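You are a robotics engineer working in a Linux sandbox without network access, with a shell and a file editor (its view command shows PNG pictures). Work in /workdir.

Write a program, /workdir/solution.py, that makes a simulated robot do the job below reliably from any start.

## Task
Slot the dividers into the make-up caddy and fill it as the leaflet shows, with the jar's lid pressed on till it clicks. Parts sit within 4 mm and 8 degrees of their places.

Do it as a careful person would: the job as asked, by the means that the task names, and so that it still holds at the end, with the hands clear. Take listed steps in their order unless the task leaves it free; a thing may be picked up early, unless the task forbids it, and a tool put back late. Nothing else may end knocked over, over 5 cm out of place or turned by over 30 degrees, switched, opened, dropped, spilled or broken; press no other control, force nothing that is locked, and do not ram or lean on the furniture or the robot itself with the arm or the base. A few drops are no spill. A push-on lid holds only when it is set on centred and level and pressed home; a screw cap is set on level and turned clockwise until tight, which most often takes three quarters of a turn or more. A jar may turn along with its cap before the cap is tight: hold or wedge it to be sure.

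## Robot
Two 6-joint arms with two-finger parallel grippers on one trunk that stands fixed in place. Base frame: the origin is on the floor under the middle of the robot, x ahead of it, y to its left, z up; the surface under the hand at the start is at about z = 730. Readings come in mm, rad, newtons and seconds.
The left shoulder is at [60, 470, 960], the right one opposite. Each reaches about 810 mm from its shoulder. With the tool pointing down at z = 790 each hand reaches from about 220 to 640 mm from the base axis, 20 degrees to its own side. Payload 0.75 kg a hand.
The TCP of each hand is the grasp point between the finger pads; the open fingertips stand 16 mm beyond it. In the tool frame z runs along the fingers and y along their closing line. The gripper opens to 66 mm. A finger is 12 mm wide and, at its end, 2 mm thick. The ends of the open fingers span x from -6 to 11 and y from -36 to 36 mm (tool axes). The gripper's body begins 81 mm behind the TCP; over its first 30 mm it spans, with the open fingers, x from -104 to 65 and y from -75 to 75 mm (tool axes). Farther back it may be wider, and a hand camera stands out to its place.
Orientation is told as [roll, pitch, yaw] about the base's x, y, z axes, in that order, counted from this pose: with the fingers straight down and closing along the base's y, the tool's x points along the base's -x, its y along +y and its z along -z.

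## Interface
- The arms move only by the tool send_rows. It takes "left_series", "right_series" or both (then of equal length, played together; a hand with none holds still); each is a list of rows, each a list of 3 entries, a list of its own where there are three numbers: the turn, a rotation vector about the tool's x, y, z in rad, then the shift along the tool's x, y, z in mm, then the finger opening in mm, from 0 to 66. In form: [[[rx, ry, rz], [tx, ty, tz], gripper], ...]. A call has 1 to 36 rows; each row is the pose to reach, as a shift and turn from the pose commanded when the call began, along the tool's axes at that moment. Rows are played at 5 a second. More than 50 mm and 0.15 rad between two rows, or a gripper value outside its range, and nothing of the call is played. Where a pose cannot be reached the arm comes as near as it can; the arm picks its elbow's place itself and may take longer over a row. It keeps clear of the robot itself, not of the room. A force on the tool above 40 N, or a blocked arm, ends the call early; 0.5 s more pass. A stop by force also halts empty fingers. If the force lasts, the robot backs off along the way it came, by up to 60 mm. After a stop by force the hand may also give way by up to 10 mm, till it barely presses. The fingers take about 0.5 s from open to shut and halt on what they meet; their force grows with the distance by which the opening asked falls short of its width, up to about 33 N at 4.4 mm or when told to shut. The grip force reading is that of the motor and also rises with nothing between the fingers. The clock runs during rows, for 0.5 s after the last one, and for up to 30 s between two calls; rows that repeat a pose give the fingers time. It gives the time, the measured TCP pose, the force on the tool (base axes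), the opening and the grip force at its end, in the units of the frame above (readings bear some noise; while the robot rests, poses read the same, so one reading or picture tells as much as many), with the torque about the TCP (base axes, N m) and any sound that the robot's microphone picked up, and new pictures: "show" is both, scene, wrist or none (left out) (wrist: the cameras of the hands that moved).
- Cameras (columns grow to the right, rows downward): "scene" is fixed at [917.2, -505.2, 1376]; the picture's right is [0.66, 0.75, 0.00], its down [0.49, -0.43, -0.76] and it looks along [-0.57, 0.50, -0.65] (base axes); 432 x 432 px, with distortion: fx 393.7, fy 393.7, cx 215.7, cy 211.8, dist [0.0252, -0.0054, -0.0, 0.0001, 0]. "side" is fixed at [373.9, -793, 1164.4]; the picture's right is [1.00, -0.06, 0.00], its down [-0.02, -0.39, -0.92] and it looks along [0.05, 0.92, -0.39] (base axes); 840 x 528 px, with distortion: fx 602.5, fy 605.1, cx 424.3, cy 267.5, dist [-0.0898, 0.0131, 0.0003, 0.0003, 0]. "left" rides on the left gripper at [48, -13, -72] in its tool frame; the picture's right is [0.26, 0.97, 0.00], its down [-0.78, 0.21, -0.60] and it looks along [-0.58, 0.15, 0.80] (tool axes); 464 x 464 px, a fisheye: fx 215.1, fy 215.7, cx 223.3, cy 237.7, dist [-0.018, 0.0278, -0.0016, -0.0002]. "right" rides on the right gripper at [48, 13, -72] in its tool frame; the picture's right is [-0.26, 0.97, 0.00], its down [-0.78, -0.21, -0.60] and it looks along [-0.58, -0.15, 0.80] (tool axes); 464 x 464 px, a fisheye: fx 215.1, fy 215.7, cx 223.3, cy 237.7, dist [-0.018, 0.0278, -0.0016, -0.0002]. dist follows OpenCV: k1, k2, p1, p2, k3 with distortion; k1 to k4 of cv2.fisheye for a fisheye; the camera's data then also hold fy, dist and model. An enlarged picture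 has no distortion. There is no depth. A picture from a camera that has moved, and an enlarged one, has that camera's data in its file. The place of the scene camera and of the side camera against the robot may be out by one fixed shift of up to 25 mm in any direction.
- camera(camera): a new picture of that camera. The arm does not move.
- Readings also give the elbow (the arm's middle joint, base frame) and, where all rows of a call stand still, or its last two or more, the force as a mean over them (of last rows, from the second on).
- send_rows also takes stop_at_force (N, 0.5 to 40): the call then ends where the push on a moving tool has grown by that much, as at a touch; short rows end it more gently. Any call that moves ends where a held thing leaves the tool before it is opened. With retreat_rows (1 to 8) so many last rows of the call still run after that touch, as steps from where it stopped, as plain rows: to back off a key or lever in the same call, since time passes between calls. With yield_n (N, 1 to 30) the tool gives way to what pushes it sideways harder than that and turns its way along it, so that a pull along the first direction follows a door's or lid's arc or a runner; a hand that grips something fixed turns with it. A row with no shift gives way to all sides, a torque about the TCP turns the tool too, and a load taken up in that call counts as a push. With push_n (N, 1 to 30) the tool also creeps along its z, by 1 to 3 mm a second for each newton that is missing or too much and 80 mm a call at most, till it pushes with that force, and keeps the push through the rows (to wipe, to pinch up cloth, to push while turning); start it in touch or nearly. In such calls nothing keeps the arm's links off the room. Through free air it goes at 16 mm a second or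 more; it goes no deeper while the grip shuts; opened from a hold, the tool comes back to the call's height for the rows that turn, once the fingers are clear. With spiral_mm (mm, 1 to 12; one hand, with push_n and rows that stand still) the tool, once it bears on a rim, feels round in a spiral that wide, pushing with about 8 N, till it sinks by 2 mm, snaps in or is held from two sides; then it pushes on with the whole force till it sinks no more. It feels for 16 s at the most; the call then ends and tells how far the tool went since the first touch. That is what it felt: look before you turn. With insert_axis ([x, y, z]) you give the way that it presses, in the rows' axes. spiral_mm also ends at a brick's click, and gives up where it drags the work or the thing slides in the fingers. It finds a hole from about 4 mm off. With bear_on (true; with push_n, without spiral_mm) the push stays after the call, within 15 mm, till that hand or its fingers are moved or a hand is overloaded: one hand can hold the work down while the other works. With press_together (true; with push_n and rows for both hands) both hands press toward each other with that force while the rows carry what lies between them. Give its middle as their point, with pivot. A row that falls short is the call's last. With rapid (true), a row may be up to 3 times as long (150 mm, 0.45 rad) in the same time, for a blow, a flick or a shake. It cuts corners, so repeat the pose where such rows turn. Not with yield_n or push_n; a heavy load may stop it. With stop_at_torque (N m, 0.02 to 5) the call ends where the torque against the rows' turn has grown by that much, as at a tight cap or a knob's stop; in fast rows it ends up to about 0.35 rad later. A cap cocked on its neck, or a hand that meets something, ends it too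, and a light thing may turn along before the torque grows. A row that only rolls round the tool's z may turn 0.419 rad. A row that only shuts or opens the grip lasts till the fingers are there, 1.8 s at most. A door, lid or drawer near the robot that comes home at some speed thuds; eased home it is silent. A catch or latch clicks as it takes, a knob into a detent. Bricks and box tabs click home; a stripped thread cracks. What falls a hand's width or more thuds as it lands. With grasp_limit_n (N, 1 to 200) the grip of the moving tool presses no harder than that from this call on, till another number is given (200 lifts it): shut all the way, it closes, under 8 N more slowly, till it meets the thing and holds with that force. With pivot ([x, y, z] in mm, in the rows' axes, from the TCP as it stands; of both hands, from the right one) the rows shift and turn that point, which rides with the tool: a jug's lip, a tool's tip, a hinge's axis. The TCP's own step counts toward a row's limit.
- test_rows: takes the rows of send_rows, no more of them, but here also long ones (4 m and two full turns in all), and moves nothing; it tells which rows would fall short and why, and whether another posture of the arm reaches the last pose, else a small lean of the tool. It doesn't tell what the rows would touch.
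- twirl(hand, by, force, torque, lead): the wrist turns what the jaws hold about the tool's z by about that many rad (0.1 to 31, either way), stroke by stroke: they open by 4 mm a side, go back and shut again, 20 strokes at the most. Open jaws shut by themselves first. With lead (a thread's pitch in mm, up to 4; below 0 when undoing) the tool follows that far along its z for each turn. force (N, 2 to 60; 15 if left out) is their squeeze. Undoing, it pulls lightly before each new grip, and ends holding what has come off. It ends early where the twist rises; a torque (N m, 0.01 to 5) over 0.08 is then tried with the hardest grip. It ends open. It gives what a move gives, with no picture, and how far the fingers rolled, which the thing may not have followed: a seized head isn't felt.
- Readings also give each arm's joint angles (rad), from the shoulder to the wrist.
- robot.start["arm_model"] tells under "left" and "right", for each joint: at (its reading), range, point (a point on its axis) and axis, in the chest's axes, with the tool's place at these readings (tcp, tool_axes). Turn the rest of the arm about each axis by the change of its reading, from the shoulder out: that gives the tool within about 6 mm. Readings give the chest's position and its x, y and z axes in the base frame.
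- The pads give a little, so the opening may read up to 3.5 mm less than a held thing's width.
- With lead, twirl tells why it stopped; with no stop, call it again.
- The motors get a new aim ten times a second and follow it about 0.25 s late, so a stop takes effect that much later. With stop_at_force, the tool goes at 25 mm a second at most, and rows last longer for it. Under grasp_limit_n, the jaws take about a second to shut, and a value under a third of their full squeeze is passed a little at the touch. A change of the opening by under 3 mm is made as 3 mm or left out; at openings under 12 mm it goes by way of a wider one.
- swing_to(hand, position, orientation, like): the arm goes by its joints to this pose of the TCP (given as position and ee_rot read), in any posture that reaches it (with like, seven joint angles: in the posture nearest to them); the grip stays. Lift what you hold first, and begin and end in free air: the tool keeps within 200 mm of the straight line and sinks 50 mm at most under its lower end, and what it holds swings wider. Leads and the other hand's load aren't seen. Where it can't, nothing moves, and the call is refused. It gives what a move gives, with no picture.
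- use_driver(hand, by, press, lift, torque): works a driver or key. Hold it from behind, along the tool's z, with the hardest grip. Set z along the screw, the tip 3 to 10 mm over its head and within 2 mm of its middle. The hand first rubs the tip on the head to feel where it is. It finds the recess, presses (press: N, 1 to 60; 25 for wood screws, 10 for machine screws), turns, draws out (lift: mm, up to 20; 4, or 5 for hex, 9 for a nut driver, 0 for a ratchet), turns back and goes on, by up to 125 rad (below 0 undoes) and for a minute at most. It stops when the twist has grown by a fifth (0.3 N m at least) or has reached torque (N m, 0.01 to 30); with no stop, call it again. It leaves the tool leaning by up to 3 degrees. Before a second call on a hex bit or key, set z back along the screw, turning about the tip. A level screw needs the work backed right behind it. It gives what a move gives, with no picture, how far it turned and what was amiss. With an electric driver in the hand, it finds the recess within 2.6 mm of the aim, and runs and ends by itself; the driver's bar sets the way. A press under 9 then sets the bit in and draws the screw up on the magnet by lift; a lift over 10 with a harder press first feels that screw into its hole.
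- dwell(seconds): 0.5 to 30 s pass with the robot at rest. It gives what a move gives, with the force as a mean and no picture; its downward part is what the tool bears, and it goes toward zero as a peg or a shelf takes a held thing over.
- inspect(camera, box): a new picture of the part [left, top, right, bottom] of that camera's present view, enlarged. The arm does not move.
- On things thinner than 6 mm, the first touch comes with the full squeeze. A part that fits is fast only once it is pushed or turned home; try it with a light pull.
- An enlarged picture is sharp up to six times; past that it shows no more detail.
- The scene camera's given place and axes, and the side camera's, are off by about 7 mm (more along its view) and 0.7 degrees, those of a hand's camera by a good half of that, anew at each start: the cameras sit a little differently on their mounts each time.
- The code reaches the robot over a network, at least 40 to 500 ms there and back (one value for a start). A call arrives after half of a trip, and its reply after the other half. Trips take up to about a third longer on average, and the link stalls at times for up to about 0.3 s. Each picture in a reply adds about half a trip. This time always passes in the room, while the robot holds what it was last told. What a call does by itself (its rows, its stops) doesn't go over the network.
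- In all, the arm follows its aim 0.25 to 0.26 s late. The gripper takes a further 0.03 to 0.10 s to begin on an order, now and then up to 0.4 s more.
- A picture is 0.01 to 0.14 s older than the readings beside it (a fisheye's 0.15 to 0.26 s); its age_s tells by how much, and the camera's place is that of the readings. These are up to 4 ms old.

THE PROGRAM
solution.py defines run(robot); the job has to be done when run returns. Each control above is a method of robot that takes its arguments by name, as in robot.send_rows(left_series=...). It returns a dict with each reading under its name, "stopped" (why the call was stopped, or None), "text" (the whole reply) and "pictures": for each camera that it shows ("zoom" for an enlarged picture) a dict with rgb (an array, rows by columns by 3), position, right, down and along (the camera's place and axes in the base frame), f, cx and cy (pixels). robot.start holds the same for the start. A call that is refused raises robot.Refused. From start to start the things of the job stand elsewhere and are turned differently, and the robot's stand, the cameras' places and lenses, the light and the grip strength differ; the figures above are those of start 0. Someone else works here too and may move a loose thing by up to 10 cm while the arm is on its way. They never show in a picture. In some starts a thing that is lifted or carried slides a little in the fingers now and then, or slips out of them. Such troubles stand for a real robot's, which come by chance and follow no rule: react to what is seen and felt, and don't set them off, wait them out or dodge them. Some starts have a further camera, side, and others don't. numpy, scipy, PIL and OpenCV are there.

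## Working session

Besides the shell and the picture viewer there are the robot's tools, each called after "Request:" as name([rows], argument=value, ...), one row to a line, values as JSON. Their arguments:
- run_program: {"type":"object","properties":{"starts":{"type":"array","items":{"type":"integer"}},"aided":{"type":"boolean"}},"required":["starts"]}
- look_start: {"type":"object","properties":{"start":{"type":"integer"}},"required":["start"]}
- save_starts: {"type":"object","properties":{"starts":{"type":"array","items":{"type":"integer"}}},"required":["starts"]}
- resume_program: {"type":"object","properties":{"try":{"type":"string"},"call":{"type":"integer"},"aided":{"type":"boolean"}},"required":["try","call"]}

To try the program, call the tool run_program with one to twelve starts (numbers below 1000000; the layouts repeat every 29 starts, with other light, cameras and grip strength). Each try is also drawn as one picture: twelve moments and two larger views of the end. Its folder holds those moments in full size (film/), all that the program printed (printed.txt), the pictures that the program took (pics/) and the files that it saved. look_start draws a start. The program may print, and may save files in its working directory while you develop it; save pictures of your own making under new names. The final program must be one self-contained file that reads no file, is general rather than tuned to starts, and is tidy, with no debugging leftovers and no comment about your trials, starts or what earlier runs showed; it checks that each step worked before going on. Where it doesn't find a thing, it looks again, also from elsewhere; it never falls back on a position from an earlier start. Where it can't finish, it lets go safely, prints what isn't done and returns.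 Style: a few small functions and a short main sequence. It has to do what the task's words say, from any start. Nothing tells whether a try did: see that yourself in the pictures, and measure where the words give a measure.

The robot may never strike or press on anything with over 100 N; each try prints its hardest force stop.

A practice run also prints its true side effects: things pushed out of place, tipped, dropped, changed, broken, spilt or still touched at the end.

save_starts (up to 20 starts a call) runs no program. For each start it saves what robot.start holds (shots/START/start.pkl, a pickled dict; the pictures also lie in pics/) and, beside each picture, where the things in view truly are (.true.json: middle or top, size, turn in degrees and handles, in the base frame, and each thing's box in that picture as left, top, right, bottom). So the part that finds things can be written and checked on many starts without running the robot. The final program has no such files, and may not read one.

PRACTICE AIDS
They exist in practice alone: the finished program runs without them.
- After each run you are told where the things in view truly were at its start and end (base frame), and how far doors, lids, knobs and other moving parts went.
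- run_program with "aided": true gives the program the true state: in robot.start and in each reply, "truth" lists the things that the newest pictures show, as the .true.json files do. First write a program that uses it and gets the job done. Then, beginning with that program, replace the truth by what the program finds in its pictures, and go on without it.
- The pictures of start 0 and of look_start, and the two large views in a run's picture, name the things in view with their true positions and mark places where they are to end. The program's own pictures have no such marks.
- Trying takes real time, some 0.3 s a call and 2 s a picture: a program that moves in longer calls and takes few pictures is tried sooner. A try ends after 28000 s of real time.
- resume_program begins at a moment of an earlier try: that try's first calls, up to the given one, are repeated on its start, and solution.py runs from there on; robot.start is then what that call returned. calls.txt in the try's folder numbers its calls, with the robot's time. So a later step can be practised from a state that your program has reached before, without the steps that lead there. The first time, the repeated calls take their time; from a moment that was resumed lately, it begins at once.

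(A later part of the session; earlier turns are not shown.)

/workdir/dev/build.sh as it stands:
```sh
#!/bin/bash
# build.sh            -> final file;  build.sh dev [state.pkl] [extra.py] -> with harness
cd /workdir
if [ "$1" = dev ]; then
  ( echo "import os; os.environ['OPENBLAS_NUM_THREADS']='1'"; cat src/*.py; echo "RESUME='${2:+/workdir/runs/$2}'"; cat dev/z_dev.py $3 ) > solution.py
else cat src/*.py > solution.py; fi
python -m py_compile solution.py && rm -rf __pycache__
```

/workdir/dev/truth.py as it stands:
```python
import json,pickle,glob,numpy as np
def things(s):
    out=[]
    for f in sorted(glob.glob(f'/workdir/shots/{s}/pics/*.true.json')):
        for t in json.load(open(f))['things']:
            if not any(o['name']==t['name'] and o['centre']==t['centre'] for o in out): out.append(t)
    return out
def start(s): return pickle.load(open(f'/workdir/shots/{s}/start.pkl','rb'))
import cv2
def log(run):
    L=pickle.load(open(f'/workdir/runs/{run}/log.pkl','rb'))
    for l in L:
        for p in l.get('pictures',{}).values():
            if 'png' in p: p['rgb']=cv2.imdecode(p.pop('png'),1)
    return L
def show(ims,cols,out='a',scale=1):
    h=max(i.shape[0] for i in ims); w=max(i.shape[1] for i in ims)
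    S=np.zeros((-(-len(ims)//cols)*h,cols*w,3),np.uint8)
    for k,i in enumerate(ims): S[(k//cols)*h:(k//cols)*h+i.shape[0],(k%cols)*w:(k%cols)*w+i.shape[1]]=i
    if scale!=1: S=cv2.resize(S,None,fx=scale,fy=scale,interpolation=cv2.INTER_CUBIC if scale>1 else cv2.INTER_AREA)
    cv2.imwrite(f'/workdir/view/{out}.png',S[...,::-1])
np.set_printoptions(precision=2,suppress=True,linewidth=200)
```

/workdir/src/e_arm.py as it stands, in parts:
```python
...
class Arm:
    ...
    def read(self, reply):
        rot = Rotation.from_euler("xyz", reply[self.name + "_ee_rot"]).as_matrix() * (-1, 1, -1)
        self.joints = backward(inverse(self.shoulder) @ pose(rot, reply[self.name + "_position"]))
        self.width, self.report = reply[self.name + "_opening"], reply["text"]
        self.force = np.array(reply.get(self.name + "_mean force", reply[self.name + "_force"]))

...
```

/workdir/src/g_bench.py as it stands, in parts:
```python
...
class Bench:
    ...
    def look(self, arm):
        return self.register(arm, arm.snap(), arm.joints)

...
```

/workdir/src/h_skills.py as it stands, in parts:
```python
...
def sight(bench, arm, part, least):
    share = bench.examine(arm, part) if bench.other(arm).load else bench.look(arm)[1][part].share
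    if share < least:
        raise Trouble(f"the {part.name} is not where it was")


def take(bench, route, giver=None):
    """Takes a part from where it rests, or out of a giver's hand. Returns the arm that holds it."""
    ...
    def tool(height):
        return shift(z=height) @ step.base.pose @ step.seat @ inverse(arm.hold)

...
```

```bash
cd /workdir; python - <<'E'
import re
p='src/h_skills.py'; s=open(p).read()
s=s.replace("""            bench.look(arm)
        arm = take(""","""            bench.look(arm)
            part.pose = arm.tool() @ arm.hold
        arm = take(""")
open(p,'w').write(s)
E
cat dev/lab.py; cd dev; time python fake.py 17; grep -v '^\[[^]]*\]    ' /tmp/fake17/log.txt | grep -v ' look ' | cut -c1-200 | head -120
```

```text
import os; os.environ['OPENBLAS_NUM_THREADS']='1'
import glob,time,sys
from truth import *
import truth
for _f in sorted(glob.glob('/workdir/src/*.py')): exec(compile(open(_f).read(),_f,'exec'))
def campose(c): return pose(np.c_[c['right'],c['down'],c['along']],c['position'])
def ortho(T): return pose(Rotation.from_matrix(T[:3,:3]).as_matrix(),T[:3,3])
def true_board(T):
    A=[];B=[]
    for t in T:
        loc={'handle divider':(-318,0),'jar lid':(275,10),'blusher brush':(325,115),'purple work board':(0,0),'caddy tray':(0,45)}.get(t['name'])
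        if loc: A.append(loc);B.append(t['centre'][:2])
    A=np.array(A)@[1,1j];B=np.array(B)@[1,1j]
    r=np.sum((B-B.mean())*np.conj(A-A.mean())); r/=abs(r); c=B.mean()-r*A.mean()
    return shift(c.real,c.imag,740)@turn(z=np.angle(r))
def true_things(s):
    T=truth.things(s); B=true_board(T)
    out=[Thing('board',SHAPES['board'],B),Thing('tray',SHAPES['tray'],B@shift(0,45,0))]
    for t in T:
        if t['name'] in SHAPES and t['tilt']==0:
            out.append(Thing(t['name'],SHAPES[t['name']],shift(*t['centre'][:2],t['foot_top_z'][0])@turn(z=t['yaw']*DEG)))
    for t in out: t.cov=spread((.4,.4,.02),(.02,.02,.3))
    out[0].cov=spread(.01,.001)
    return out,[Thing('table',SHAPES['table'],B)]
def draw(view,things,others,k=2):
    im=cv2.resize(view.rgb,None,fx=k,fy=k,interpolation=cv2.INTER_CUBIC)
    e=Edges(view,things,others,3); p,m,w=e.match(things,0.9)
    for u,ww in zip(e.pixels,w): cv2.circle(im,tuple((((u+.5)*k-.5)*16).round().astype(int).tolist()),16,(0,255,0) if ww>0.12 else (255,0,0),-1,cv2.LINE_AA,4)
    return im
Traceback (most recent call last):
  File "<string>", line 75, in run
  File "/workdir/src/i_main.py", line 23, in run
    move(bench, step)
    ~~~~^^^^^^^^^^^^^
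  File "/workdir/src/h_skills.py", line 108, in move
    arm = take(bench, route)
  File "/workdir/src/h_skills.py", line 38, in take
    raise Trouble(f"no hand can get at the {part.name}")
lab.Trouble: no hand can get at the gold lipstick

calls 473 t 754 cpu 198
[55 96s c37] SURVEY lost ['gold lipstick'] short[-218    0    0] short[-268    0    0] handl[-318    0    0] blush[325 115   0] toner[170 110   0] stand[-235  131    0] lid[275  10   0] holde[-153  -8
[55 96s c37]  grasp short divider cost 5.4 left Grip(x=44, z=22, width=5, opening=20) lean -8
[62 108s c38]  next air cost 4.8 [  7.   80.9 225.9]
[64 114s c39]  grasp short divider cost 1.7 right Grip(x=-16, z=22, width=5, opening=20) lean 40
[67 120s c40]   exam 0.96/76 0.99/73 [ 0.1  0.2 -0. ][-0.1  0.  -0. ] part at [  6.1  81.6 225.9] tilt [-20.5  -8.5] yaw 162.5
[71 124s c41]   exam 0.99/160 0.99/73 [-0.1 -0.   0.1][-0.  -0.1 -0. ] part at [  6.1  81.6 226. ] tilt [-20.6  -8.5] yaw 162.5
[75 135s c42]  next goal cost 1.1 [38.1 45.   6. ]
[80 146s c44]   exam 0.99/77 0.99/157 [0.1 0.1 0. ][0.1 0.  0.1] part at [38.8 46.  52.1] tilt [ 0.  -0.1] yaw 89.9
[83 147s c45]   exam 0.99/79 0.99/153 [-0. -0.  0.][ 0. -0.  0.] part at [37.1 43.9 35. ] tilt [-0. -0.] yaw 90.2
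[87 151s c46]   exam 0.99/74 0.99/123 [ 0.  0. -0.][-0.  0.  0.] part at [37.9 44.6 25.8] tilt [-0.  0.] yaw 90.0
[87 151s c46] !!HIT tray -3.5
[90 153s c47]   exam 0.97/39 0.99/82 [-0.2 -0.1  0.2][0.  0.  0.1] part at [37.6 44.6  5.2] tilt [-0. -0.] yaw 90.1
[95 158s c49]   exam 0.96/96 0.99/116 [-0.   0.  -0.2][-0.1  0.1 -0. ] part at [37.8 44.7  5. ] tilt [0. 0.] yaw 90.0
[95 158s c49]  grasp short divider cost 2.2 left Grip(x=-16, z=22, width=5, opening=20) lean 16
[104 181s c50]  next goal cost 0.9 [-38.  45.   6.]
[109 192s c53]   exam 0.99/77 0.98/176 [ 0.  0. -0.][ 0. -0. -0.] part at [-37.8  45.1  52. ] tilt [0. 0.] yaw 89.9
[112 193s c54]   exam 0.99/77 0.99/174 [ 0.  -0.   0.1][-0.  0. -0.] part at [-37.9  45.   35.1] tilt [0. 0.] yaw 90.0
[115 195s c55]   exam 0.97/74 0.99/140 [-0. -0. -0.][-0. -0.  0.] part at [-37.8  44.8  26. ] tilt [-0.   0.1] yaw 90.0
[118 197s c57]   exam 0.96/55 0.98/97 [-0.1  0.   0.1][ 0.   0.2 -0. ] part at [-38.   45.    5.1] tilt [0.2 0. ] yaw 90.0
[123 202s c58]   exam 0.97/114 0.99/116 [ 0. -0. -0.][-0. -0. -0.] part at [-38.   44.9   5.1] tilt [0.1 0. ] yaw 90.0
[123 202s c58]  grasp handle divider cost 1.6 left Grip(x=0, z=87, width=6, opening=24) lean 24
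[131 219s c60]  next goal cost 0.6 [-0. 45.  6.]
[137 233s c62]   exam 0.98/93 0.99/226 [-0.1 -0.3  0.1][ 0. -0.  0.] part at [-0.  44.7 62.1] tilt [-0.  0.] yaw 0.0
[140 234s c63]   exam 0.98/93 0.99/225 [-0.1  0.  -0.1][0. 0. 0.] part at [ 0.  44.9 45. ] tilt [0. 0.] yaw -0.0
[143 236s c65]   exam 0.99/88 1.00/207 [ 0.  -0.   0.1][ 0.  -0.1 -0. ] part at [ 0.3 44.9 36.1] tilt [-0.  0.] yaw -0.1
[146 239s c66]   exam 0.99/73 0.98/116 [-0.   0.   0.1][ 0. -0. -0.] part at [ 0.2 44.9  5.2] tilt [ 0. -0.] yaw -0.0
[151 244s c67]   exam 0.98/121 0.99/133 [-0.1 -0.  -0. ][-0. -0.  0.] part at [ 0.2 44.8  5.2] tilt [-0. -0.] yaw -0.1
[151 244s c68]  grasp brush stand cost 2.0 left Grip(x=0, z=45, width=56, opening=66) lean 8
[159 260s c69]  next goal cost 1.5 [-75.9  80.5   6. ]
[165 275s c71]   exam 1.00/201 0.99/170 [-0.2 -0.3 -0. ][ 0. -0. -0.] part at [-76.3  80.5 112.2] tilt [-0.1 -0.1] yaw -0.0
[168 278s c73]   exam 0.99/201 1.00/229 [ 0. -0.  0.][-0. -0. -0.] part at [-76.   80.3  45.2] tilt [-0.  0.] yaw 0.0
[171 279s c75]   exam 0.98/201 1.00/229 [ 0. -0.  0.][-0. -0. -0.] part at [-76.   80.5  36.1] tilt [ 0. -0.] yaw 0.0
[174 282s c77]   exam 1.00/201 0.99/181 [ 0. -0. -0.][ 0. -0. -0.] part at [-76.2  80.6   5.2] tilt [ 0. -0.] yaw -0.0
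[179 287s c78]   exam 0.98/146 1.00/220 [ 0.   0.  -0.1][-0. -0.  0.] part at [-76.2  80.6   5.1] tilt [ 0. -0.] yaw -0.0
[179 287s c79]  grasp cotton pad jar cost 2.1 right Grip(x=0, z=44, width=54, opening=66) lean 8
[187 307s c80]  next goal cost 1.3 [76.1 80.4  6.1]
[192 319s c83]   exam 0.97/245 0.99/397 [-0.  0.  0.][ 0.1  0.1 -0. ] part at [ 75.9  80.8 112. ] tilt [-0.   0.1] yaw -0.0
[195 322s c84]   exam 0.97/259 0.93/354 [-0.  0.  0.][ 0.  0. -0.] part at [76.3 80.5 45.1] tilt [0.1 0. ] yaw -0.0
[198 323s c86]   exam 0.97/259 0.96/339 [-0. -0.  0.][-0.  0. -0.] part at [76.3 80.3 36.1] tilt [0.1 0.1] yaw -0.1
[201 326s c87]   exam 0.97/259 0.97/206 [ 0. -0.  0.][-0. -0. -0.] part at [76.6 80.5  5.1] tilt [0. 0.] yaw -0.0
[206 331s c89]   exam 0.94/187 0.98/288 [-0.1 -0.   0.1][ 0.   0.1 -0. ] part at [76.6 80.5  5.2] tilt [0.1 0. ] yaw -0.0
[206 331s c90]  grasp toner bottle cost 1.1 right Grip(x=0, z=106, width=26, opening=42) lean 16
[214 349s c91]  next goal cost 0.5 [ 0.5 80.4  6.1]
[219 359s c93]   exam 0.99/200 0.89/253 [-0.3 -0.2  0.3][ 0.   0.1 -0. ] part at [ -0.   80.6 122.3] tilt [ 0. -0.] yaw -0.0
[222 362s c94]   exam 0.99/183 1.00/226 [-0.   0.1  0.1][0.1 0.  0. ] part at [ 0.3 80.5 45.2] tilt [0. 0.] yaw -0.0
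[225 363s c96]   exam 0.99/178 0.99/218 [-0. -0.  0.][0. 0. 0.] part at [ 0.1 79.8 36.1] tilt [0.1 0.1] yaw -0.0
[228 366s c97]   exam 0.98/151 0.99/176 [-0.1  0.  -0. ][ 0.  0. -0.] part at [ 0.3 80.2  5.2] tilt [0. 0.] yaw 0.0
[233 371s c99]   exam 0.98/142 1.00/210 [-0.   0.1  0. ][0.1 0.  0. ] part at [ 0.3 80.4  5.3] tilt [ 0.1 -0. ] yaw 0.0
[233 371s c99]  grasp jar lid cost 1.6 right Grip(x=0, z=22, width=18, opening=34) lean 0
[241 389s c101]  next goal cost 0.6 [75.6 80.5 58. ]
[246 399s c103]   exam 0.95/143 0.98/252 [-0.1 -0.3  0.1][-0.1  0.1 -0. ] part at [ 75.6  80.3 114.4] tilt [0.1 0.1] yaw -0.1
[249 401s c104]   exam 0.96/143 0.99/222 [-0.  0. -0.][0. 0. 0.] part at [76.3 79.6 67. ] tilt [-0.  0.] yaw -0.0
[252 403s c106]   exam 0.95/143 1.00/207 [ 0. -0.  0.][0. 0. 0.] part at [76.2 79.8 57. ] tilt [-0.   0.1] yaw -0.0
[257 408s c107]   exam 0.94/119 1.00/252 [ 0. -0.  0.][-0.  0.  0.] part at [76.2 79.8 57. ] tilt [-0.   0.1] yaw -0.0
[257 408s c108]  grasp blusher brush cost 1.5 right Grip(x=0, z=68, width=12, opening=40) lean 16
[264 426s c109] !!HIT socket -8.3
[264 426s c109] !!HIT socket -8.3
[264 426s c109] !!HIT socket -8.3
[264 426s c109] !!HIT socket -8.8
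[264 426s c109] !!HIT socket -10.7
[265 429s c109]  next goal cost 0.8 [-75.7  80.   16. ]
[270 442s c111]   exam 0.98/116 0.99/98 [ 0. -0. -0.][-0.1 -0.1  0. ] part at [-75.1  79.6  82.5] tilt [ 0. -0.] yaw -0.0
[273 443s c113]   exam 0.97/116 0.99/95 [-0.  0. -0.][-0. -0.  0.] part at [-76.3  80.6  65.1] tilt [0. 0.] yaw 0.0
[276 445s c114]   exam 0.97/104 0.99/85 [ 0.1 -0.1 -0. ][-0.  -0.1 -0. ] part at [-76.1  80.6  56. ] tilt [-0.  0.] yaw -0.1
[279 448s c116]   exam 0.95/74 0.97/58 [-0.1  0.1 -0. ][0.1 0.1 0. ] part at [-76.1  80.9  14.9] tilt [ 0.  -0.1] yaw 0.0
[284 454s c118]   exam 0.92/58 0.96/95 [-0.1  0.1 -0.1][-0.  0.  0.] part at [-76.1  80.9  14.8] tilt [ 0.1 -0. ] yaw 0.0
[284 454s c118]  grasp lipstick holder cost 7.5 left Grip(x=0, z=44, width=58, opening=66) lean -32
[292 477s c120]  next spot cost 5.9 [-200.   80.    0.]
[297 488s c122]   exam 1.00/312 1.00/398 [ 0.  -0.1  0. ][-0.1 -0.   0. ] part at [-198.8   79.    20.6] tilt [-0.  -0.1] yaw -120.2
[300 489s c123]   exam 1.00/312 1.00/386 [ 0.  0. -0.][ 0. -0.  0.] part at [-200.9   80.8    3.2] tilt [ 0. -0.] yaw -119.9
[303 491s c124]   exam 1.00/312 0.99/375 [-0.  0.  0.][ 0.  0. -0.] part at [-200.8   80.9   -0.7] tilt [ 0.  -0.1] yaw -119.9
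[308 495s c125]   exam 1.00/232 1.00/389 [-0.  0.  0.][-0.  0.  0.] part at [-200.8   81.    -0.7] tilt [ 0.  -0.1] yaw -119.9
[308 495s c125]  grasp lipstick holder cost 3.2 left Grip(x=0, z=44, width=58, opening=66) lean 8
[316 515s c127]  next goal cost 2.6 [-75.4   9.3   6.3]
[321 525s c128]   exam 1.00/362 1.00/405 [-0.2 -0.   0. ][-0. -0.  0.] part at [-75.6   9.3 142.4] tilt [0.1 0.1] yaw 0.0
[324 528s c130]   exam 1.00/376 1.00/434 [ 0. -0. -0.][-0. -0. -0.] part at [-75.    9.1  45.6] tilt [ 0.1 -0. ] yaw -0.0
[327 530s c132]   exam 0.99/378 1.00/427 [ 0. -0. -0.][-0. -0. -0.] part at [-75.2   8.6  36.5] tilt [0.1 0. ] yaw -0.1
[330 532s c133]   exam 1.00/350 1.00/320 [ 0. -0.  0.][-0. -0. -0.] part at [-75.    8.4   5.6] tilt [-0.  0.] yaw -0.0
[335 537s c135]   exam 1.00/266 1.00/379 [-0.1  0.1 -0.2][-0.   0.1 -0. ] part at [-75.    8.6   5.4] tilt [0.  0.1] yaw -0.1
[335 537s c135]  grasp cold cream jar cost 2.0 right Grip(x=0, z=46, width=55, opening=66) lean 0
[343 554s c137]  next goal cost 1.0 [76.4  9.5  6.2]
[348 565s c139]   exam 0.97/169 0.97/290 [-0.1 -0.1  0.1][-0.1  0.1  0. ] part at [ 76.4   9.8 112.6] tilt [0.1 0.1] yaw 0.1
[351 568s c140]   exam 0.98/171 0.91/225 [0. 0. 0.][ 0. -0.  0.] part at [75.7  8.7 45.7] tilt [0.1 0.1] yaw -0.0
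[355 571s c142]   exam 0.98/170 0.99/191 [-0.  0. -0.][0. 0. 0.] part at [76.8  9.3 36.4] tilt [0.  0.1] yaw 0.0
[358 574s c143]   exam 0.96/170 0.99/126 [-0.  0. -0.][0. 0. 0.] part at [76.8  9.3  5.3] tilt [0.1 0.1] yaw 0.0
[363 579s c145]   exam 0.94/105 1.00/201 [-0.   0.  -0.1][-0.  0.  0.] part at [76.8  9.2  5.2] tilt [0.1 0.1] yaw 0.0
[363 579s c145]  grasp cologne bottle cost 2.0 right Grip(x=0, z=70, width=26, opening=40) lean 0
[371 599s c147]  next goal cost 0.7 [0.8 9.3 6.3]
[376 610s c149]   exam 0.94/173 0.99/397 [-0.1 -0.1  0.4][0.1 0.3 0. ] part at [  1.2   9.7 122.3] tilt [ 0.2 -0.1] yaw -0.0
[379 613s c151]   exam 0.95/173 0.96/355 [-0.  0.  0.][ 0. -0. -0.] part at [ 0.1  8.  45.9] tilt [0.1 0.2] yaw -0.0
[382 614s c153]   exam 0.97/173 0.99/316 [-0.   0.  -0.1][ 0.  0. -0.] part at [-0.1  8.  36.4] tilt [0.1 0.2] yaw 0.0
[385 617s c155]   exam 0.96/173 0.99/186 [ 0.  -0.  -0.1][-0. -0. -0.] part at [-0.2  7.6  5.4] tilt [0.1 0.2] yaw 0.1
[390 622s c157]   exam 0.91/139 0.99/219 [ 0.1  0.1 -0.2][ 0.1 -0.1  0. ] part at [0.1 7.7 5.2] tilt [0.1 0.2] yaw 0.1
[390 622s c158]  grasp gold lipstick cost 1.6 left Grip(x=0, z=59, width=20, opening=30) lean 16
[398 637s c160]  next goal cost 0.7 [-61.2  23.   15.9]
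[403 649s c162]   exam 0.96/137 0.98/214 [-0.2 -0.4  0.9][ 0.2 -0.  -0. ] part at [-61.9  22.3 119.1] tilt [0.2 0.1] yaw 0.0
[406 652s c164]   exam 0.96/138 0.99/201 [0. 0. 0.][ 0.1 -0.  -0. ] part at [-60.   23.2  61.2] tilt [ 0.1 -0. ] yaw -0.0
[409 653s c166]   exam 0.96/121 0.96/174 [-0.   0.1 -0. ][ 0.  0. -0.] part at [-59.7  22.7  51.9] tilt [0.1 0.1] yaw -0.0
[412 656s c168]   exam 0.98/56 0.98/50 [ 0.2  0.1 -0.1][-0.  -0.1  0. ] part at [-59.6  22.8  14.8] tilt [-0.1  0. ] yaw -0.1
[417 662s c169]   exam 0.92/35 0.97/87 [-0.   0.  -0.1][0. 0. 0.] part at [-59.8  22.9  14.7] tilt [-0.1  0. ] yaw -0.1
[417 662s c170]  grasp gold lipstick cost 2.9 right Grip(x=0, z=53, width=20, opening=30) lean 16
[425 681s c172]  next goal cost 2.1 [-89.   23.3  15.9]
[430 694s c175]   exam 0.97/148 0.99/215 [ 0.2 -0.2  0.5][ 0.   0.2 -0. ] part at [-88.7  22.8 109. ] tilt [0.2 0. ] yaw -0.1
[433 697s c177]   exam 0.95/148 0.98/200 [ 0.1 -0.   0.1][ 0. -0. -0.] part at [-89.6  23.1  60.9] tilt [ 0. -0.] yaw -0.1
[436 698s c178]   exam 0.95/131 0.95/170 [-0.1 -0.  -0. ][-0.   0.1 -0. ] part at [-89.8  23.1  51.9] tilt [ 0.1 -0. ] yaw -0.0
[439 701s c181]   exam 0.97/57 0.99/74 [ 0.  -0.1 -0.1][-0.1 -0.1 -0. ] part at [-89.8  22.9  15.2] tilt [-0.1  0. ] yaw -0.0
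[444 707s c182]   exam 0.89/34 0.97/100 [-0.1  0.1 -0.2][ 0.1 -0.   0. ] part at [-89.7  22.7  15. ] tilt [-0.1 -0. ] yaw -0.0
[444 707s c183]  grasp gold lipstick cost 2.8 left Grip(x=0, z=59, width=20, opening=30) lean 40
[452 725s c185]  next goal cost 1.1 [-60.7  -5.8  15.9]
[458 741s c187]   exam 0.98/153 0.96/213 [ 0.4 -0.8  0.7][ 0.1 -0.1  0. ] part at [-60.1  -4.7 109.3] tilt [ 0.1 -0.1] yaw 0.3
[461 743s c189]   exam 0.98/152 0.97/191 [ 0.   0.1 -0. ][ 0.1 -0.   0. ] part at [-60.   -5.9  61.3] tilt [ 0.1 -0. ] yaw -0.2
[465 747s c191]   exam 0.98/128 0.97/160 [-0.   0.2 -0. ][ 0. -0. -0.] part at [-60.5  -5.2  51.9] tilt [ 0.1 -0. ] yaw -0.1
[468 750s c193]   exam 0.95/59 0.98/46 [ 0.   0.4 -0.1][-0.  -0.1 -0. ] part at [-60.5  -5.1  14.8] tilt [-0.1 -0.1] yaw -0.2
[473 754s c195]   exam 0.93/55 0.99/77 [-0.1  0.1 -0.1][-0.1  0.   0. ] part at [-60.8  -5.   14.7] tilt [-0. -0.] yaw -0.2
[473 754s c198]  grasp gold lipstick cost inf left Grip(x=0, z=53, width=20, opening=30) lean -140
[473 754s c198] Traceback (most recent call last):
  File "<string>", line 75, in run
  File "/workdir/src/i_main.py", line 23, in run
    move(bench, step)
    ~~~~^^^^^^^^^^^^^
real	3m18.445s
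user	3m10.008s
sys	0m7.852s
```

```bash
cd /workdir; dev/build.sh dev
```

```text
(no output)
```

Request:
run_program(starts=[1,8,22,17], aided=true)

```text
start 1: the program ran to its end; ended at 230 s after 57 calls; force stops 0; side effects: none; picture: runs/011_start1/film.png
truly, at the start (base frame, mm): short divider middle [446.0, 310.0, 758.0], turned -11.0 degrees; short divider middle [436.0, 261.0, 758.0], turned -11.0 degrees; handle divider middle [456.0, 359.0, 788.0], turned -11.0 degrees; lipstick holder middle [296.0, 264.0, 766.0], turned 126.0 degrees; gold lipstick middle [443.0, 211.0, 775.0], turned -74.0 degrees; gold lipstick middle [359.0, 165.0, 775.0], turned -178.0 degrees; gold lipstick middle [254.0, 23.0, 775.0], turned 48.0 degrees; gold lipstick middle [302.0, -64.0, 775.0], turned -19.0 degrees; brush stand middle [554.0, 212.0, 768.0], turned -15.0 degrees; blusher brush middle [442.0, -294.0, 807.0], turned -101.0 degrees; cotton pad jar middle [253.0, -149.0, 769.0], turned -8.0 degrees; toner bottle middle [364.0, -120.0, 799.0], turned 134.0 degrees; cologne bottle middle [430.0, -355.0, 772.0], turned -5.0 degrees; cold cream jar middle [235.0, -67.0, 769.0], turned -31.0 degrees; jar lid middle [349.0, -224.0, 753.0], turned -101.0 degrees; caddy tray middle [437.0, 38.0, 756.0], turned -101.0 degrees
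truly, at the end (base frame, mm): short divider middle [446.0, 310.0, 758.0], turned -11.0 degrees; short divider middle [436.0, 261.0, 758.0], turned -11.0 degrees; handle divider middle [456.0, 359.0, 788.0], turned -11.0 degrees; lipstick holder middle [296.0, 264.0, 766.0], turned 126.0 degrees; gold lipstick middle [443.0, 211.0, 775.0], turned -74.0 degrees; gold lipstick middle [359.0, 165.0, 775.0], turned -178.0 degrees; gold lipstick middle [254.0, 23.0, 775.0], turned 48.0 degrees; gold lipstick middle [302.0, -64.0, 775.0], turned -19.0 degrees; brush stand middle [554.0, 212.0, 768.0], turned -15.0 degrees; blusher brush middle [442.0, -294.0, 807.0], turned -101.0 degrees; cotton pad jar middle [253.0, -149.0, 769.0], turned -8.0 degrees; toner bottle middle [364.0, -120.0, 799.0], turned 134.0 degrees; cologne bottle middle [430.0, -355.0, 772.0], turned -5.0 degrees; cold cream jar middle [235.0, -67.0, 769.0], turned -31.0 degrees; jar lid middle [349.0, -224.0, 753.0], turned -101.0 degrees; purple work board middle [393.0, 47.0, 752.0], turned -101.0 degrees
ile "solution.py", line 1318, in run
    move(bench, step)
    ~~~~^^^^^^^^^^^^^
  File "solution.py", line 1346, in g
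    r=f(*a,**k)
  File "solution.py", line 1273, in move
    arm = take(bench, route)
  File "solution.py", line 1208, in take
    sight(bench, arm, part, 0.45)
    ~~~~~^^^^^^^^^^^^^^^^^^^^^^^^
  File "solution.py", line 1193, in sight
    share = bench.examine(arm, part) if bench.other(arm).load else bench.look(arm)[1][part].share
                                                                   ~~~~~~~~~~~~~~~~~~^^^^^^
KeyError: <<run_path>.Thing object at 0x7f6b04326570>

calls 57 t 229 cpu 120

start 8: the program ran to its end; ended at 1177 s after 613 calls; force stops 0; side effects: none; picture: runs/011_start8/film.png
truly, at the start (base frame, mm): short divider middle [417.0, 296.0, 758.0], turned 5.0 degrees; short divider middle [421.0, 247.0, 758.0], turned 5.0 degrees; handle divider middle [413.0, 346.0, 788.0], turned 5.0 degrees; lipstick holder middle [284.0, 248.0, 766.0], turned 79.0 degrees; gold lipstick middle [336.0, 374.0, 775.0], turned -69.0 degrees; gold lipstick middle [591.0, 77.0, 775.0], turned 161.0 degrees; gold lipstick middle [301.0, -151.0, 775.0], turned 39.0 degrees; gold lipstick middle [319.0, -30.0, 775.0], turned 124.0 degrees; brush stand middle [288.0, 148.0, 768.0], turned -14.0 degrees; blusher brush middle [582.0, -285.0, 807.0], turned -85.0 degrees; cotton pad jar middle [465.0, -149.0, 769.0], turned -85.0 degrees; toner bottle middle [564.0, -131.0, 799.0], turned -85.0 degrees; cologne bottle middle [571.0, -215.0, 782.0], turned -85.0 degrees; cold cream jar middle [382.0, -215.0, 769.0], turned 132.0 degrees; jar lid middle [473.0, -244.0, 753.0], turned -85.0 degrees; purple work board middle [440.0, 29.0, 752.0], turned -85.0 degrees
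truly, at the end (base frame, mm): short divider middle [486.0, 66.0, 764.0], turned 5.0 degrees; short divider middle [492.0, -9.0, 764.0], turned 5.0 degrees; handle divider middle [489.0, 29.0, 794.0], turned -85.0 degrees; lipstick holder middle [452.0, 95.0, 772.0], turned 95.0 degrees; gold lipstick middle [436.0, 109.0, 807.0], turned -6.0 degrees; gold lipstick middle [438.0, 80.0, 807.0], turned -116.0 degrees; gold lipstick middle [464.0, 110.0, 807.0], turned 39.0 degrees; gold lipstick middle [467.0, 82.0, 807.0], turned 159.0 degrees; brush stand middle [518.0, 106.0, 774.0], turned 70.0 degrees; blusher brush middle [518.0, 106.0, 827.0], turned -130.0 degrees; cotton pad jar middle [530.0, -47.0, 775.0], turned 24.0 degrees; toner bottle middle [525.0, 33.0, 805.0], turned -45.0 degrees; cologne bottle middle [453.0, 26.0, 788.0], turned -54.0 degrees; cold cream jar middle [460.0, -49.0, 775.0], turned -158.0 degrees; jar lid middle [530.0, -47.0, 812.0], turned -11.0 degrees; caddy tray middle [489.0, 29.0, 756.0], turned -85.0 degrees
calls 613 t 1176 cpu 124

start 22: the program ran to its end; ended at 280 s after 133 calls; force stops 0; side effects: none; picture: runs/011_start22/film.png
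truly, at the start (base frame, mm): short divider middle [462.0, 264.0, 758.0], turned -4.0 degrees; short divider middle [459.0, 215.0, 758.0], turned -4.0 degrees; handle divider middle [465.0, 314.0, 788.0], turned -4.0 degrees; lipstick holder middle [340.0, 219.0, 766.0], turned 100.0 degrees; gold lipstick middle [387.0, 122.0, 775.0], turned -125.0 degrees; gold lipstick middle [433.0, 158.0, 775.0], turned -13.0 degrees; gold lipstick middle [293.0, -123.0, 775.0], turned -44.0 degrees; gold lipstick middle [304.0, -55.0, 775.0], turned -57.0 degrees; brush stand middle [595.0, 211.0, 768.0], turned -7.0 degrees; blusher brush middle [539.0, -335.0, 807.0], turned -94.0 degrees; cotton pad jar middle [475.0, -178.0, 769.0], turned 175.0 degrees; toner bottle middle [544.0, -180.0, 799.0], turned -94.0 degrees; cologne bottle middle [311.0, -301.0, 782.0], turned 35.0 degrees; cold cream jar middle [337.0, -197.0, 769.0], turned -94.0 degrees; jar lid middle [437.0, -278.0, 753.0], turned -94.0 degrees; purple work board middle [445.0, -3.0, 752.0], turned -94.0 degrees
truly, at the end (base frame, mm): short divider middle [494.0, 25.0, 764.0], turned -4.0 degrees; short divider middle [489.0, -51.0, 764.0], turned -4.0 degrees; handle divider middle [492.0, -9.0, 807.0], turned -94.0 degrees; lipstick holder middle [340.0, 219.0, 766.0], turned 100.0 degrees; gold lipstick middle [387.0, 122.0, 775.0], turned -125.0 degrees; gold lipstick middle [433.0, 158.0, 775.0], turned -13.0 degrees; gold lipstick middle [293.0, -123.0, 775.0], turned -44.0 degrees; gold lipstick middle [304.0, -55.0, 775.0], turned -57.0 degrees; brush stand middle [595.0, 211.0, 768.0], turned -7.0 degrees; blusher brush middle [539.0, -335.0, 807.0], turned -94.0 degrees; cotton pad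 jar middle [475.0, -178.0, 769.0], turned 175.0 degrees; toner bottle middle [544.0, -180.0, 799.0], turned -94.0 degrees; cologne bottle middle [311.0, -301.0, 782.0], turned 35.0 degrees; cold cream jar middle [337.0, -197.0, 769.0], turned -94.0 degrees; jar lid middle [437.0, -278.0, 753.0], turned -94.0 degrees; caddy tray middle [492.0, -13.0, 756.0], turned -94.0 degrees
Traceback (most recent call last):
  File "solution.py", line 1394, in run
    try: real_run(robot)
         ~~~~~~~~^^^^^^^
  File "solution.py", line 1318, in run
    move(bench, step)
    ~~~~^^^^^^^^^^^^^
  File "solution.py", line 1346, in g
    r=f(*a,**k)
  File "solution.py", line 1273, in move
    arm = take(bench, route)
  File "solution.py", line 1203, in take
    raise Trouble(f"no hand can get at the {part.name}")
<run_path>.Trouble: no hand can get at the brush stand

calls 133 t 279 cpu 42

start 17: the program ran to its end; ended at 410 s after 186 calls; force stops 0; side effects: none; picture: runs/011_start17/film.png
truly, at the start (base frame, mm): short divider middle [334.0, 218.0, 758.0], turned 0.0 degrees; short divider middle [334.0, 168.0, 758.0], turned 0.0 degrees; handle divider middle [335.0, 268.0, 788.0], turned 0.0 degrees; lipstick holder middle [248.0, 104.0, 766.0], turned 139.0 degrees; gold lipstick middle [481.0, 16.0, 775.0], turned -46.0 degrees; gold lipstick middle [328.0, 125.0, 775.0], turned -46.0 degrees; gold lipstick middle [238.0, -168.0, 775.0], turned -28.0 degrees; gold lipstick middle [207.0, -112.0, 775.0], turned -1.0 degrees; brush stand middle [465.0, 184.0, 768.0], turned -70.0 degrees; blusher brush middle [445.0, -376.0, 807.0], turned -90.0 degrees; cotton pad jar middle [341.0, -230.0, 769.0], turned -90.0 degrees; toner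 bottle middle [441.0, -221.0, 799.0], turned -90.0 degrees; cologne bottle middle [241.0, -362.0, 782.0], turned 36.0 degrees; cold cream jar middle [260.0, -246.0, 769.0], turned -75.0 degrees; jar lid middle [340.0, -325.0, 753.0], turned -90.0 degrees; caddy tray middle [377.0, -50.0, 756.0], turned -90.0 degrees
truly, at the end (base frame, mm): short divider middle [378.0, -13.0, 764.0], turned -1.0 degrees; short divider middle [377.0, -89.0, 764.0], turned -1.0 degrees; handle divider middle [378.0, -51.0, 794.0], turned -91.0 degrees; lipstick holder middle [248.0, 104.0, 766.0], turned 139.0 degrees; gold lipstick middle [481.0, 16.0, 775.0], turned -46.0 degrees; gold lipstick middle [328.0, 125.0, 775.0], turned -46.0 degrees; gold lipstick middle [238.0, -168.0, 775.0], turned -28.0 degrees; gold lipstick middle [207.0, -112.0, 775.0], turned -1.0 degrees; brush stand middle [415.0, 23.0, 774.0], turned -130.0 degrees; blusher brush middle [445.0, -376.0, 807.0], turned -90.0 degrees; cotton pad jar middle [412.0, -128.0, 775.0], turned -173.0 degrees; toner bottle middle [440.0, -222.0, 799.0], turned -90.0 degrees; cologne bottle middle [241.0, -362.0, 782.0], turned 36.0 degrees; cold cream jar middle [260.0, -246.0, 769.0], turned -75.0 degrees; jar lid middle [340.0, -325.0, 753.0], turned -90.0 degrees; caddy tray middle [378.0, -51.0, 756.0], turned -91.0 degrees
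^^^^^^^^^^^^^^^^^^^^^^^^^^^^^^^^^^^^^^^^^^^
  File "solution.py", line 786, in line
    self.follow(self.solve(between(self.tool(self.aim), target)), pace)
    ~~~~~~~~~~~^^^^^^^^^^^^^^^^^^^^^^^^^^^^^^^^^^^^^^^^^^^^^^^^^^^^^^^^
  File "solution.py", line 783, in follow
    self.send(rows[first:first + 36])
    ~~~~~~~~~^^^^^^^^^^^^^^^^^^^^^^^^
  File "solution.py", line 1346, in g
    r=f(*a,**k)
  File "solution.py", line 767, in send
    raise Trouble(reply["stopped"])
<run_path>.Trouble: stopped in row 6 (right hand): the held thing left the tool; the commanded pose is now the measured one

calls 186 t 410 cpu 52
```

View /workdir/runs/011_start8/film.png

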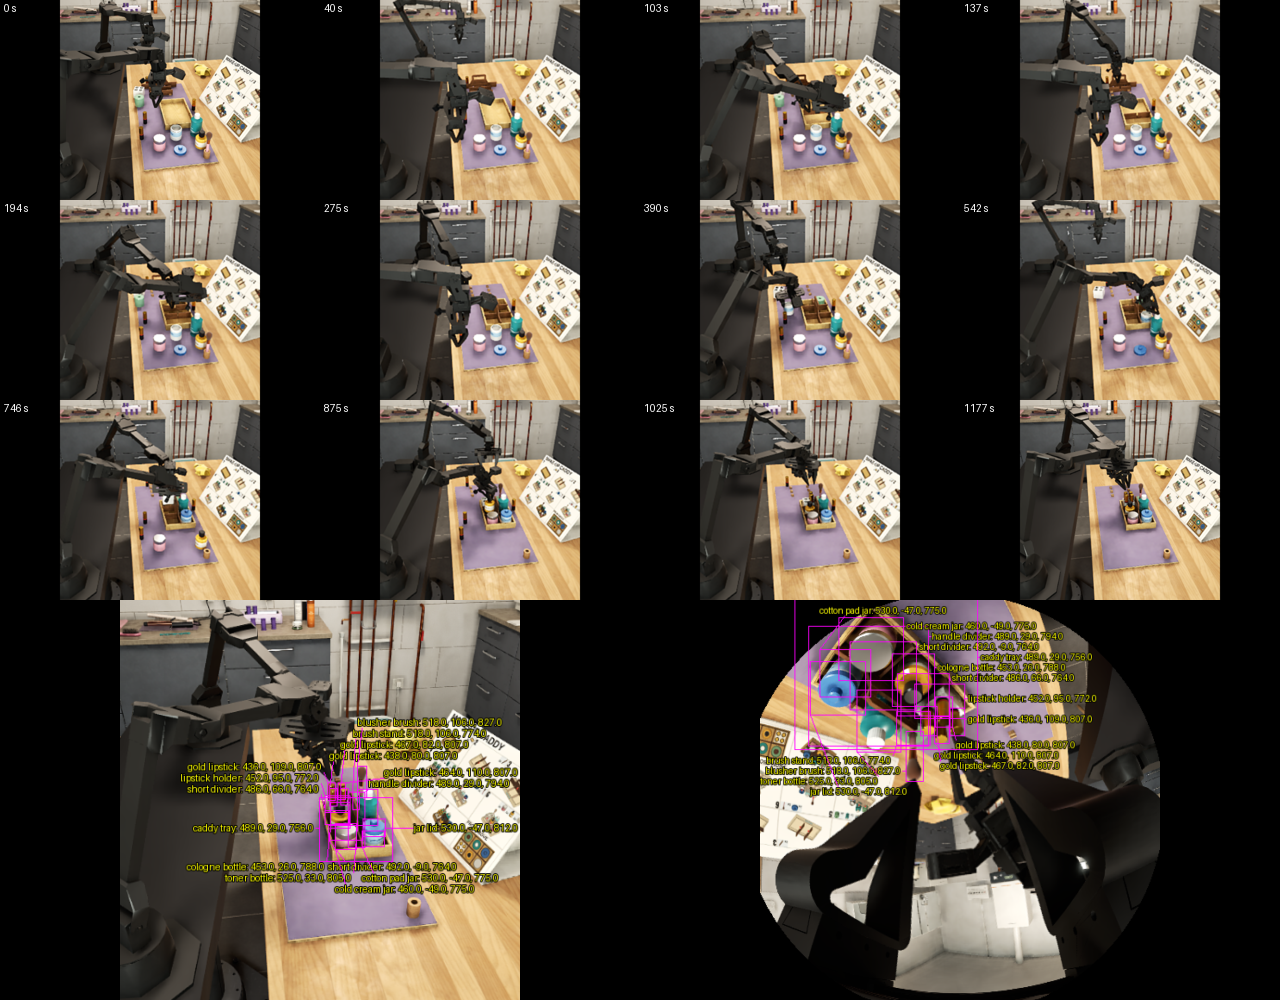

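```bash
cd /workdir; sed -n '/MOVE jar lid/,/MOVE blusher/p' runs/011_start8/log.txt | cut -c1-230; grep -E 'DONE|SURVEY| grasp| next' runs/011_start8/log.txt | cut -c1-250
```

```text
[313 588s c68] MOVE jar lid
[313 588s c68]  grasp jar lid cost 1.7 right Grip(x=0, z=22, width=18, opening=34) lean 24
[314 596s c69]    l 26r at [-425.3 -112.   287.7] off [-0.9  1.2 -2.3][ 0.2 -0.1 -0.3] F [ 5.7 -1.8  1.7] w 66.0
[315 601s c69]    r 26r at [271.1  10.5  68.5] off [-3.7  0.8  6.3][0.3 0.6 0.4] F [1.4 2.7 3.7] w 34.0
[316 601s c69]   look r 0.86/422 [ 0.8  0.5 -1.7][-0.   0.1 -0. ] cream 0.45/70[ 1.  -2.1  0. ] colog 0.95/100[ 1.3 -0.8 -0. ]
[317 604s c69]    r 6r at [276.7   9.   51.7] off [ 2.2 -0.8 -0.5][ 0.1 -0.  -0.3] F [2.1 2.  3.3] w 34.0
[318 606s c69]    r 8r at [276.3  10.6  51.3] off [ 1.8  0.8 -0.9][-0.1 -0.3 -0. ] F [0.4 1.  3.4] w 34.0
[319 608s c69]    r 8r at [274.5  10.   52.9] off [-0.1  0.2  0.7][-0.1  0.  -0.1] F [2.9 1.3 4.1] w 34.0
[320 609s c69]    r 4r at [274.2  11.1  32.6] off [-0.3  1.2  0.4][ 0.2  0.1 -0.2] F [-0.7 -0.8  2.8] w 34.0
[321 609s c69]   look r 0.77/370 [-0.2 -0.4  0.3][-0.   0.1  0. ] blush 0.56/31 cream 0.58/63[-0.7  2.5 -0. ]
[322 611s c69]    r 3r at [274.   10.9  32.6] off [-0.3  1.4  0.3][ 0.1  0.1 -0. ] F [-1.9 -1.5  3.3] w 16.5
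[323 613s c69]    r 6r at [273.1  11.4  50.8] off [-0.8  0.5 -1.8][-0.4  0.1 -0.1] F [-1.7 -1.2 -6.8] w 16.5
[323 613s c69]  next goal cost 0.8 [80.  82.9 58. ]
[324 619s c69]    r 27r at [ 80.4  82.6 145. ] off [-0.2  0.5 -1.8][ 0.1  0.  -0. ] F [2.8 3.3 3.2] w 16.5
[325 624s c69]    l 21r at [-38.7  31.  251.6] off [0.6 0.6 2.2][ 0.1 -0.1  0.1] F [-3.6  3.7 -1.2] w 66.0
[326 624s c69]   look l 0.83/885 [-0.2  0.3  0.4][-0.1  0.  -0.1] toner 0.91/97[-0.6  1.4  0. ] cream 0.97/58[ 0.9 -1.3  0. ]
[327 624s c70]   look r 0.75/813 [-0.6  0.4  0.1][ 0.   0.1 -0. ] short 0.46/60
[328 624s c70]   look l zoom 0.90/457 [-0.1 -0.4  0. ][ 0.1 -0.   0. ] 
[328 624s c70]   exam 0.64/173 0.93/233 [-0.  -0.1  0. ][ 0.1 -0.2 -0. ] part at [ 79.2  83.8 112.5] tilt [ 0.  -0.2] yaw -0.2
[329 628s c70]    r 8r at [ 79.1  82.5 102. ] off [-0.8 -0.1  2.1][ 0.2  0.  -0.1] F [3.2 2.  4.4] w 16.5
[330 628s c70]   look r 0.69/632 [ 0.   0.  -0.4][-0.  0. -0.] short 0.43/66 pad 0.54/156
[331 628s c71]   look l zoom 0.82/432 [ 0.1  0.1 -0.5][ 0. -0. -0.] 
[331 628s c71]   exam 0.76/176 0.94/188 [ 0.  -0.   0.1][ 0.  -0.2 -0. ] part at [78.5 83.3 68.8] tilt [-0.2 -0.2] yaw -0.2
[332 631s c71]    r 9r at [81.2 83.2 98.2] off [ 1.1  0.4 -1.6][-0.3 -0.1 -0.2] F [3.7 2.2 2.9] w 16.5
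[333 634s c71]    r 9r at [ 79.8  82.9 100.2] off [-0.2  0.2  0.4][0.1 0.1 0.2] F [3.8 1.8 3.5] w 16.5
[334 635s c71]    r 4r at [79.3 83.1 92.2] off [-0.8  0.3  2.5][0.2 0.2 0.2] F [3.  1.1 4.9] w 16.5
[335 636s c71]    r 3r at [79.3 83.8 91.5] off [-0.8  1.   1.8][ 0.4  0.3 -0. ] F [ 1.4  1.6 11.3] w 16.5
[336 637s c71]    r 3r at [79.3 83.8 91.3] off [-0.8  1.   1.6][ 0.6  0.5 -0. ] F [ 6.2  6.  15.5] w 16.5
[337 638s c71]    r 3r at [80.  82.9 90.6] off [-0.1  0.2  0.8][0.5 0.3 0. ] F [-4.2 -4.3 16.5] w 16.5 heard: snap
[338 640s c71]    r 3r at [80.4 82.5 90.3] off [ 0.3 -0.3  0.5][0.3 0.2 0. ] F [-2.9 -2.6 19.6] w 16.5
[339 641s c71]    r 3r at [80.5 82.4 90.1] off [ 0.4 -0.4  0.3][ 0.2  0.1 -0. ] F [-2.6 -2.5 22.4] w 16.5
[340 642s c71]    r 3r at [80.7 82.  89.7] off [ 0.7 -0.8 -0.1][0.2 0.  0.1] F [ 2.5  3.6 26.5] w 16.5
[341 643s c71]    r 3r at [80.9 81.7 88.2] off [ 0.8 -1.  -1.6][ 0.1 -0.   0.2] F [-1.5 -0.4 27.3] w 16.5
[342 644s c71]    r 3r at [81.1 81.4 88. ] off [ 1.  -1.3 -1.8][ 0.  -0.1  0.1] F [-1.2 -0.3 32. ] w 16.5
[343 644s c71]   look r 0.69/466 [-0.   0.3  0.7][-0.  0. -0.] short 0.50/67 pad 0.51/56
[344 644s c71]   look l zoom 0.79/381 [ 0.  -0.1 -0.1][ 0. -0. -0.] short 0.42/25
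[344 644s c72]   exam 0.75/176 0.96/159 [-0.2  0.3  2.1][ 0.2  0.2 -0. ] part at [80.2 82.7 58. ] tilt [ 0.1 -0.2] yaw -0.1
[345 647s c72]    r 3r at [81.  81.9 89.4] off [ 0.9 -1.1 -1.1][ 0.  -0.1  0.1] F [-11.  -11.1   3.4] w 16.5
[346 649s c72]    r 3r at [81.4 82.1 90.1] off [ 1.3 -1.  -0.4][ 0.2 -0.1  0.2] F [0.3 0.9 0.5] w 33.5
[347 651s c72]    r 7r at [ 80.7  82.7 122.1] off [-0.9  0.5  2. ][0.3 0.1 0.2] F [-0.2  1.7 -5.5] w 33.5
[348 651s c72]   look r 0.77/807 [-0.3 -0.3 -0.3][-0. -0.  0.] short 0.47/63
[349 651s c72]   look l zoom 0.87/604 [ 0.2 -0.  -0.1][0. 0. 0.] short 0.43/22 pad 0.75/78[1.1 0.6 0. ]
[349 651s c72]   exam 0.87/163 0.97/218 [ 0.  -0.1  0.1][-0.2 -0.3  0. ] part at [80.9 83.2 58.8] tilt [-0.2 -0. ] yaw -0.1
[349 651s c72] DONE jar lid 0.9 [ 0.1 -0.2 52.8] 0.2
[349 651s c72] MOVE blusher brush
[19 40s c27] SURVEY lost [] short[-219    0    0] short[-269    0    0] handl[-320    0    0] blush[326 117   0] toner[170 111   0] stand[-132 -141    0] lid[276  11   0] holde[-233 -135    0] pad[180  11   0] cream[239 -77   0] colog[255 110   0] go
[19 40s c28]  grasp short divider cost 3.2 left Grip(x=-44, z=22, width=5, opening=20) lean 24
[29 85s c28]  next goal cost 1.3 [37.2 44.8  6. ]
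[52 122s c33] DONE short divider 0.8 [37.7  0.3  6.1] 1.4
[52 122s c33]  grasp short divider cost 2.3 left Grip(x=-16, z=22, width=5, opening=20) lean 8
[61 147s c33]  next goal cost 0.8 [-38.   45.7   6. ]
[92 198s c39] DONE short divider 1.5 [-38.9   0.5   6. ] 1.8
[92 198s c39]  grasp handle divider cost 1.8 left Grip(x=-38, z=82, width=6, opening=24) lean 16
[100 218s c39]  next goal cost 0.7 [ 2.1 48.2  6. ]
[126 262s c43] DONE handle divider 1.9 [-0.4  1.1  5.6] 0.3
[126 262s c43]  grasp brush stand cost 2.4 left Grip(x=0, z=45, width=56, opening=66) lean 8
[134 281s c44]  next goal cost 2.1 [-73.7  83.8   6.1]
[170 338s c48] DONE brush stand 1.7 [-74.4  35.8   5.8] 0.4
[170 338s c49]  grasp cotton pad jar cost 6.4 right Grip(x=0, z=44, width=54, opening=66) lean -16
[179 362s c49]  next spot cost 9.9 [ -40. -100.    0.]
[198 396s c52]  grasp cotton pad jar cost 6.8 right Grip(x=0, z=44, width=54, opening=66) lean -16
[208 416s c53]  next spot cost 9.9 [ -40. -100.    0.]
[224 434s c55]  grasp cotton pad jar cost 6.8 right Grip(x=0, z=44, width=54, opening=66) lean -16
[232 449s c56]  next spot cost 9.9 [ -40. -100.    0.]
[248 467s c58]  grasp cotton pad jar cost 6.8 right Grip(x=0, z=44, width=54, opening=66) lean -16
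[258 487s c59]  next goal cost 8.7 [78.2 82.2  6. ]
[279 521s c63] DONE cotton pad jar 1.1 [76.7 34.8  6.3] 0.6
[279 521s c63]  grasp toner bottle cost 1.7 right Grip(x=0, z=106, width=26, opening=42) lean 40
[289 549s c64]  next goal cost 0.8 [ 2.4 83.8  6.1]
[313 588s c68] DONE toner bottle 0.9 [ 0.2 35.2  6.5] 0.5
[313 588s c68]  grasp jar lid cost 1.7 right Grip(x=0, z=22, width=18, opening=34) lean 24
[323 613s c69]  next goal cost 0.8 [80.  82.9 58. ]
[349 651s c72] DONE jar lid 0.9 [ 0.1 -0.2 52.8] 0.2
[349 651s c73]  grasp blusher brush cost 4.3 right Grip(x=0, z=86, width=12, opening=40) lean 56
[357 673s c74]  next goal cost 3.4 [-72.2  83.6  16. ]
[377 706s c78] DONE blusher brush 4.1 [-0.   0.8 14. ] 0.2
[377 706s c79]  grasp lipstick holder cost 3.5 left Grip(x=0, z=44, width=58, opening=66) lean 8
[386 730s c79]  next goal cost 3.4 [-74.5  13.1   6.1]
[406 760s c83] DONE lipstick holder 1.0 [-75.4 -36.1   6.3] 0.2
[406 760s c84]  grasp cold cream jar cost 1.7 right Grip(x=0, z=46, width=55, opening=66) lean 16
[414 782s c84]  next goal cost 0.9 [77.3 11.2  6.2]
[436 820s c90] DONE cold cream jar 1.3 [ 75.8 -34.5   6.2] 0.5
[436 820s c90]  grasp cologne bottle cost 1.4 right Grip(x=0, z=70, width=26, opening=40) lean 24
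[445 841s c90]  next goal cost 0.8 [ 1.9 12.1  6.1]
[479 898s c98] DONE cologne bottle 0.6 [  0.1 -36.    5.6] 0.2
[479 898s c98]  grasp gold lipstick cost 1.4 left Grip(x=0, z=59, width=20, opening=30) lean 16
[487 919s c99]  next goal cost 0.7 [-59.8  26.2  16. ]
[511 961s c104] DONE gold lipstick 16.5 [15.6 15.2 26.4] 0.8
[511 961s c104]  grasp gold lipstick cost 2.1 left Grip(x=0, z=59, width=20, opening=30) lean 32
[520 983s c105]  next goal cost 1.1 [-84.5  29.7  16. ]
[545 1025s c109] DONE gold lipstick 16.4 [-14.2  15.   26.4] 0.6
[545 1025s c111]  grasp gold lipstick cost 14.2 left Grip(x=0, z=59, width=20, opening=30) lean -56
[556 1061s c111]  next goal cost 1.1 [-52.6   1.6  16.1]
[581 1112s c116] DONE gold lipstick 16.2 [ 14.8 -13.3  26.1] 0.6
[581 1112s c117]  grasp gold lipstick cost 2.6 left Grip(x=0, z=59, width=20, opening=30) lean 24
[589 1135s c117]  next goal cost 1.3 [-80.    2.3  16.1]
[613 1176s c124] DONE gold lipstick 17.1 [-14.3 -15.2  27. ] 0.5
```

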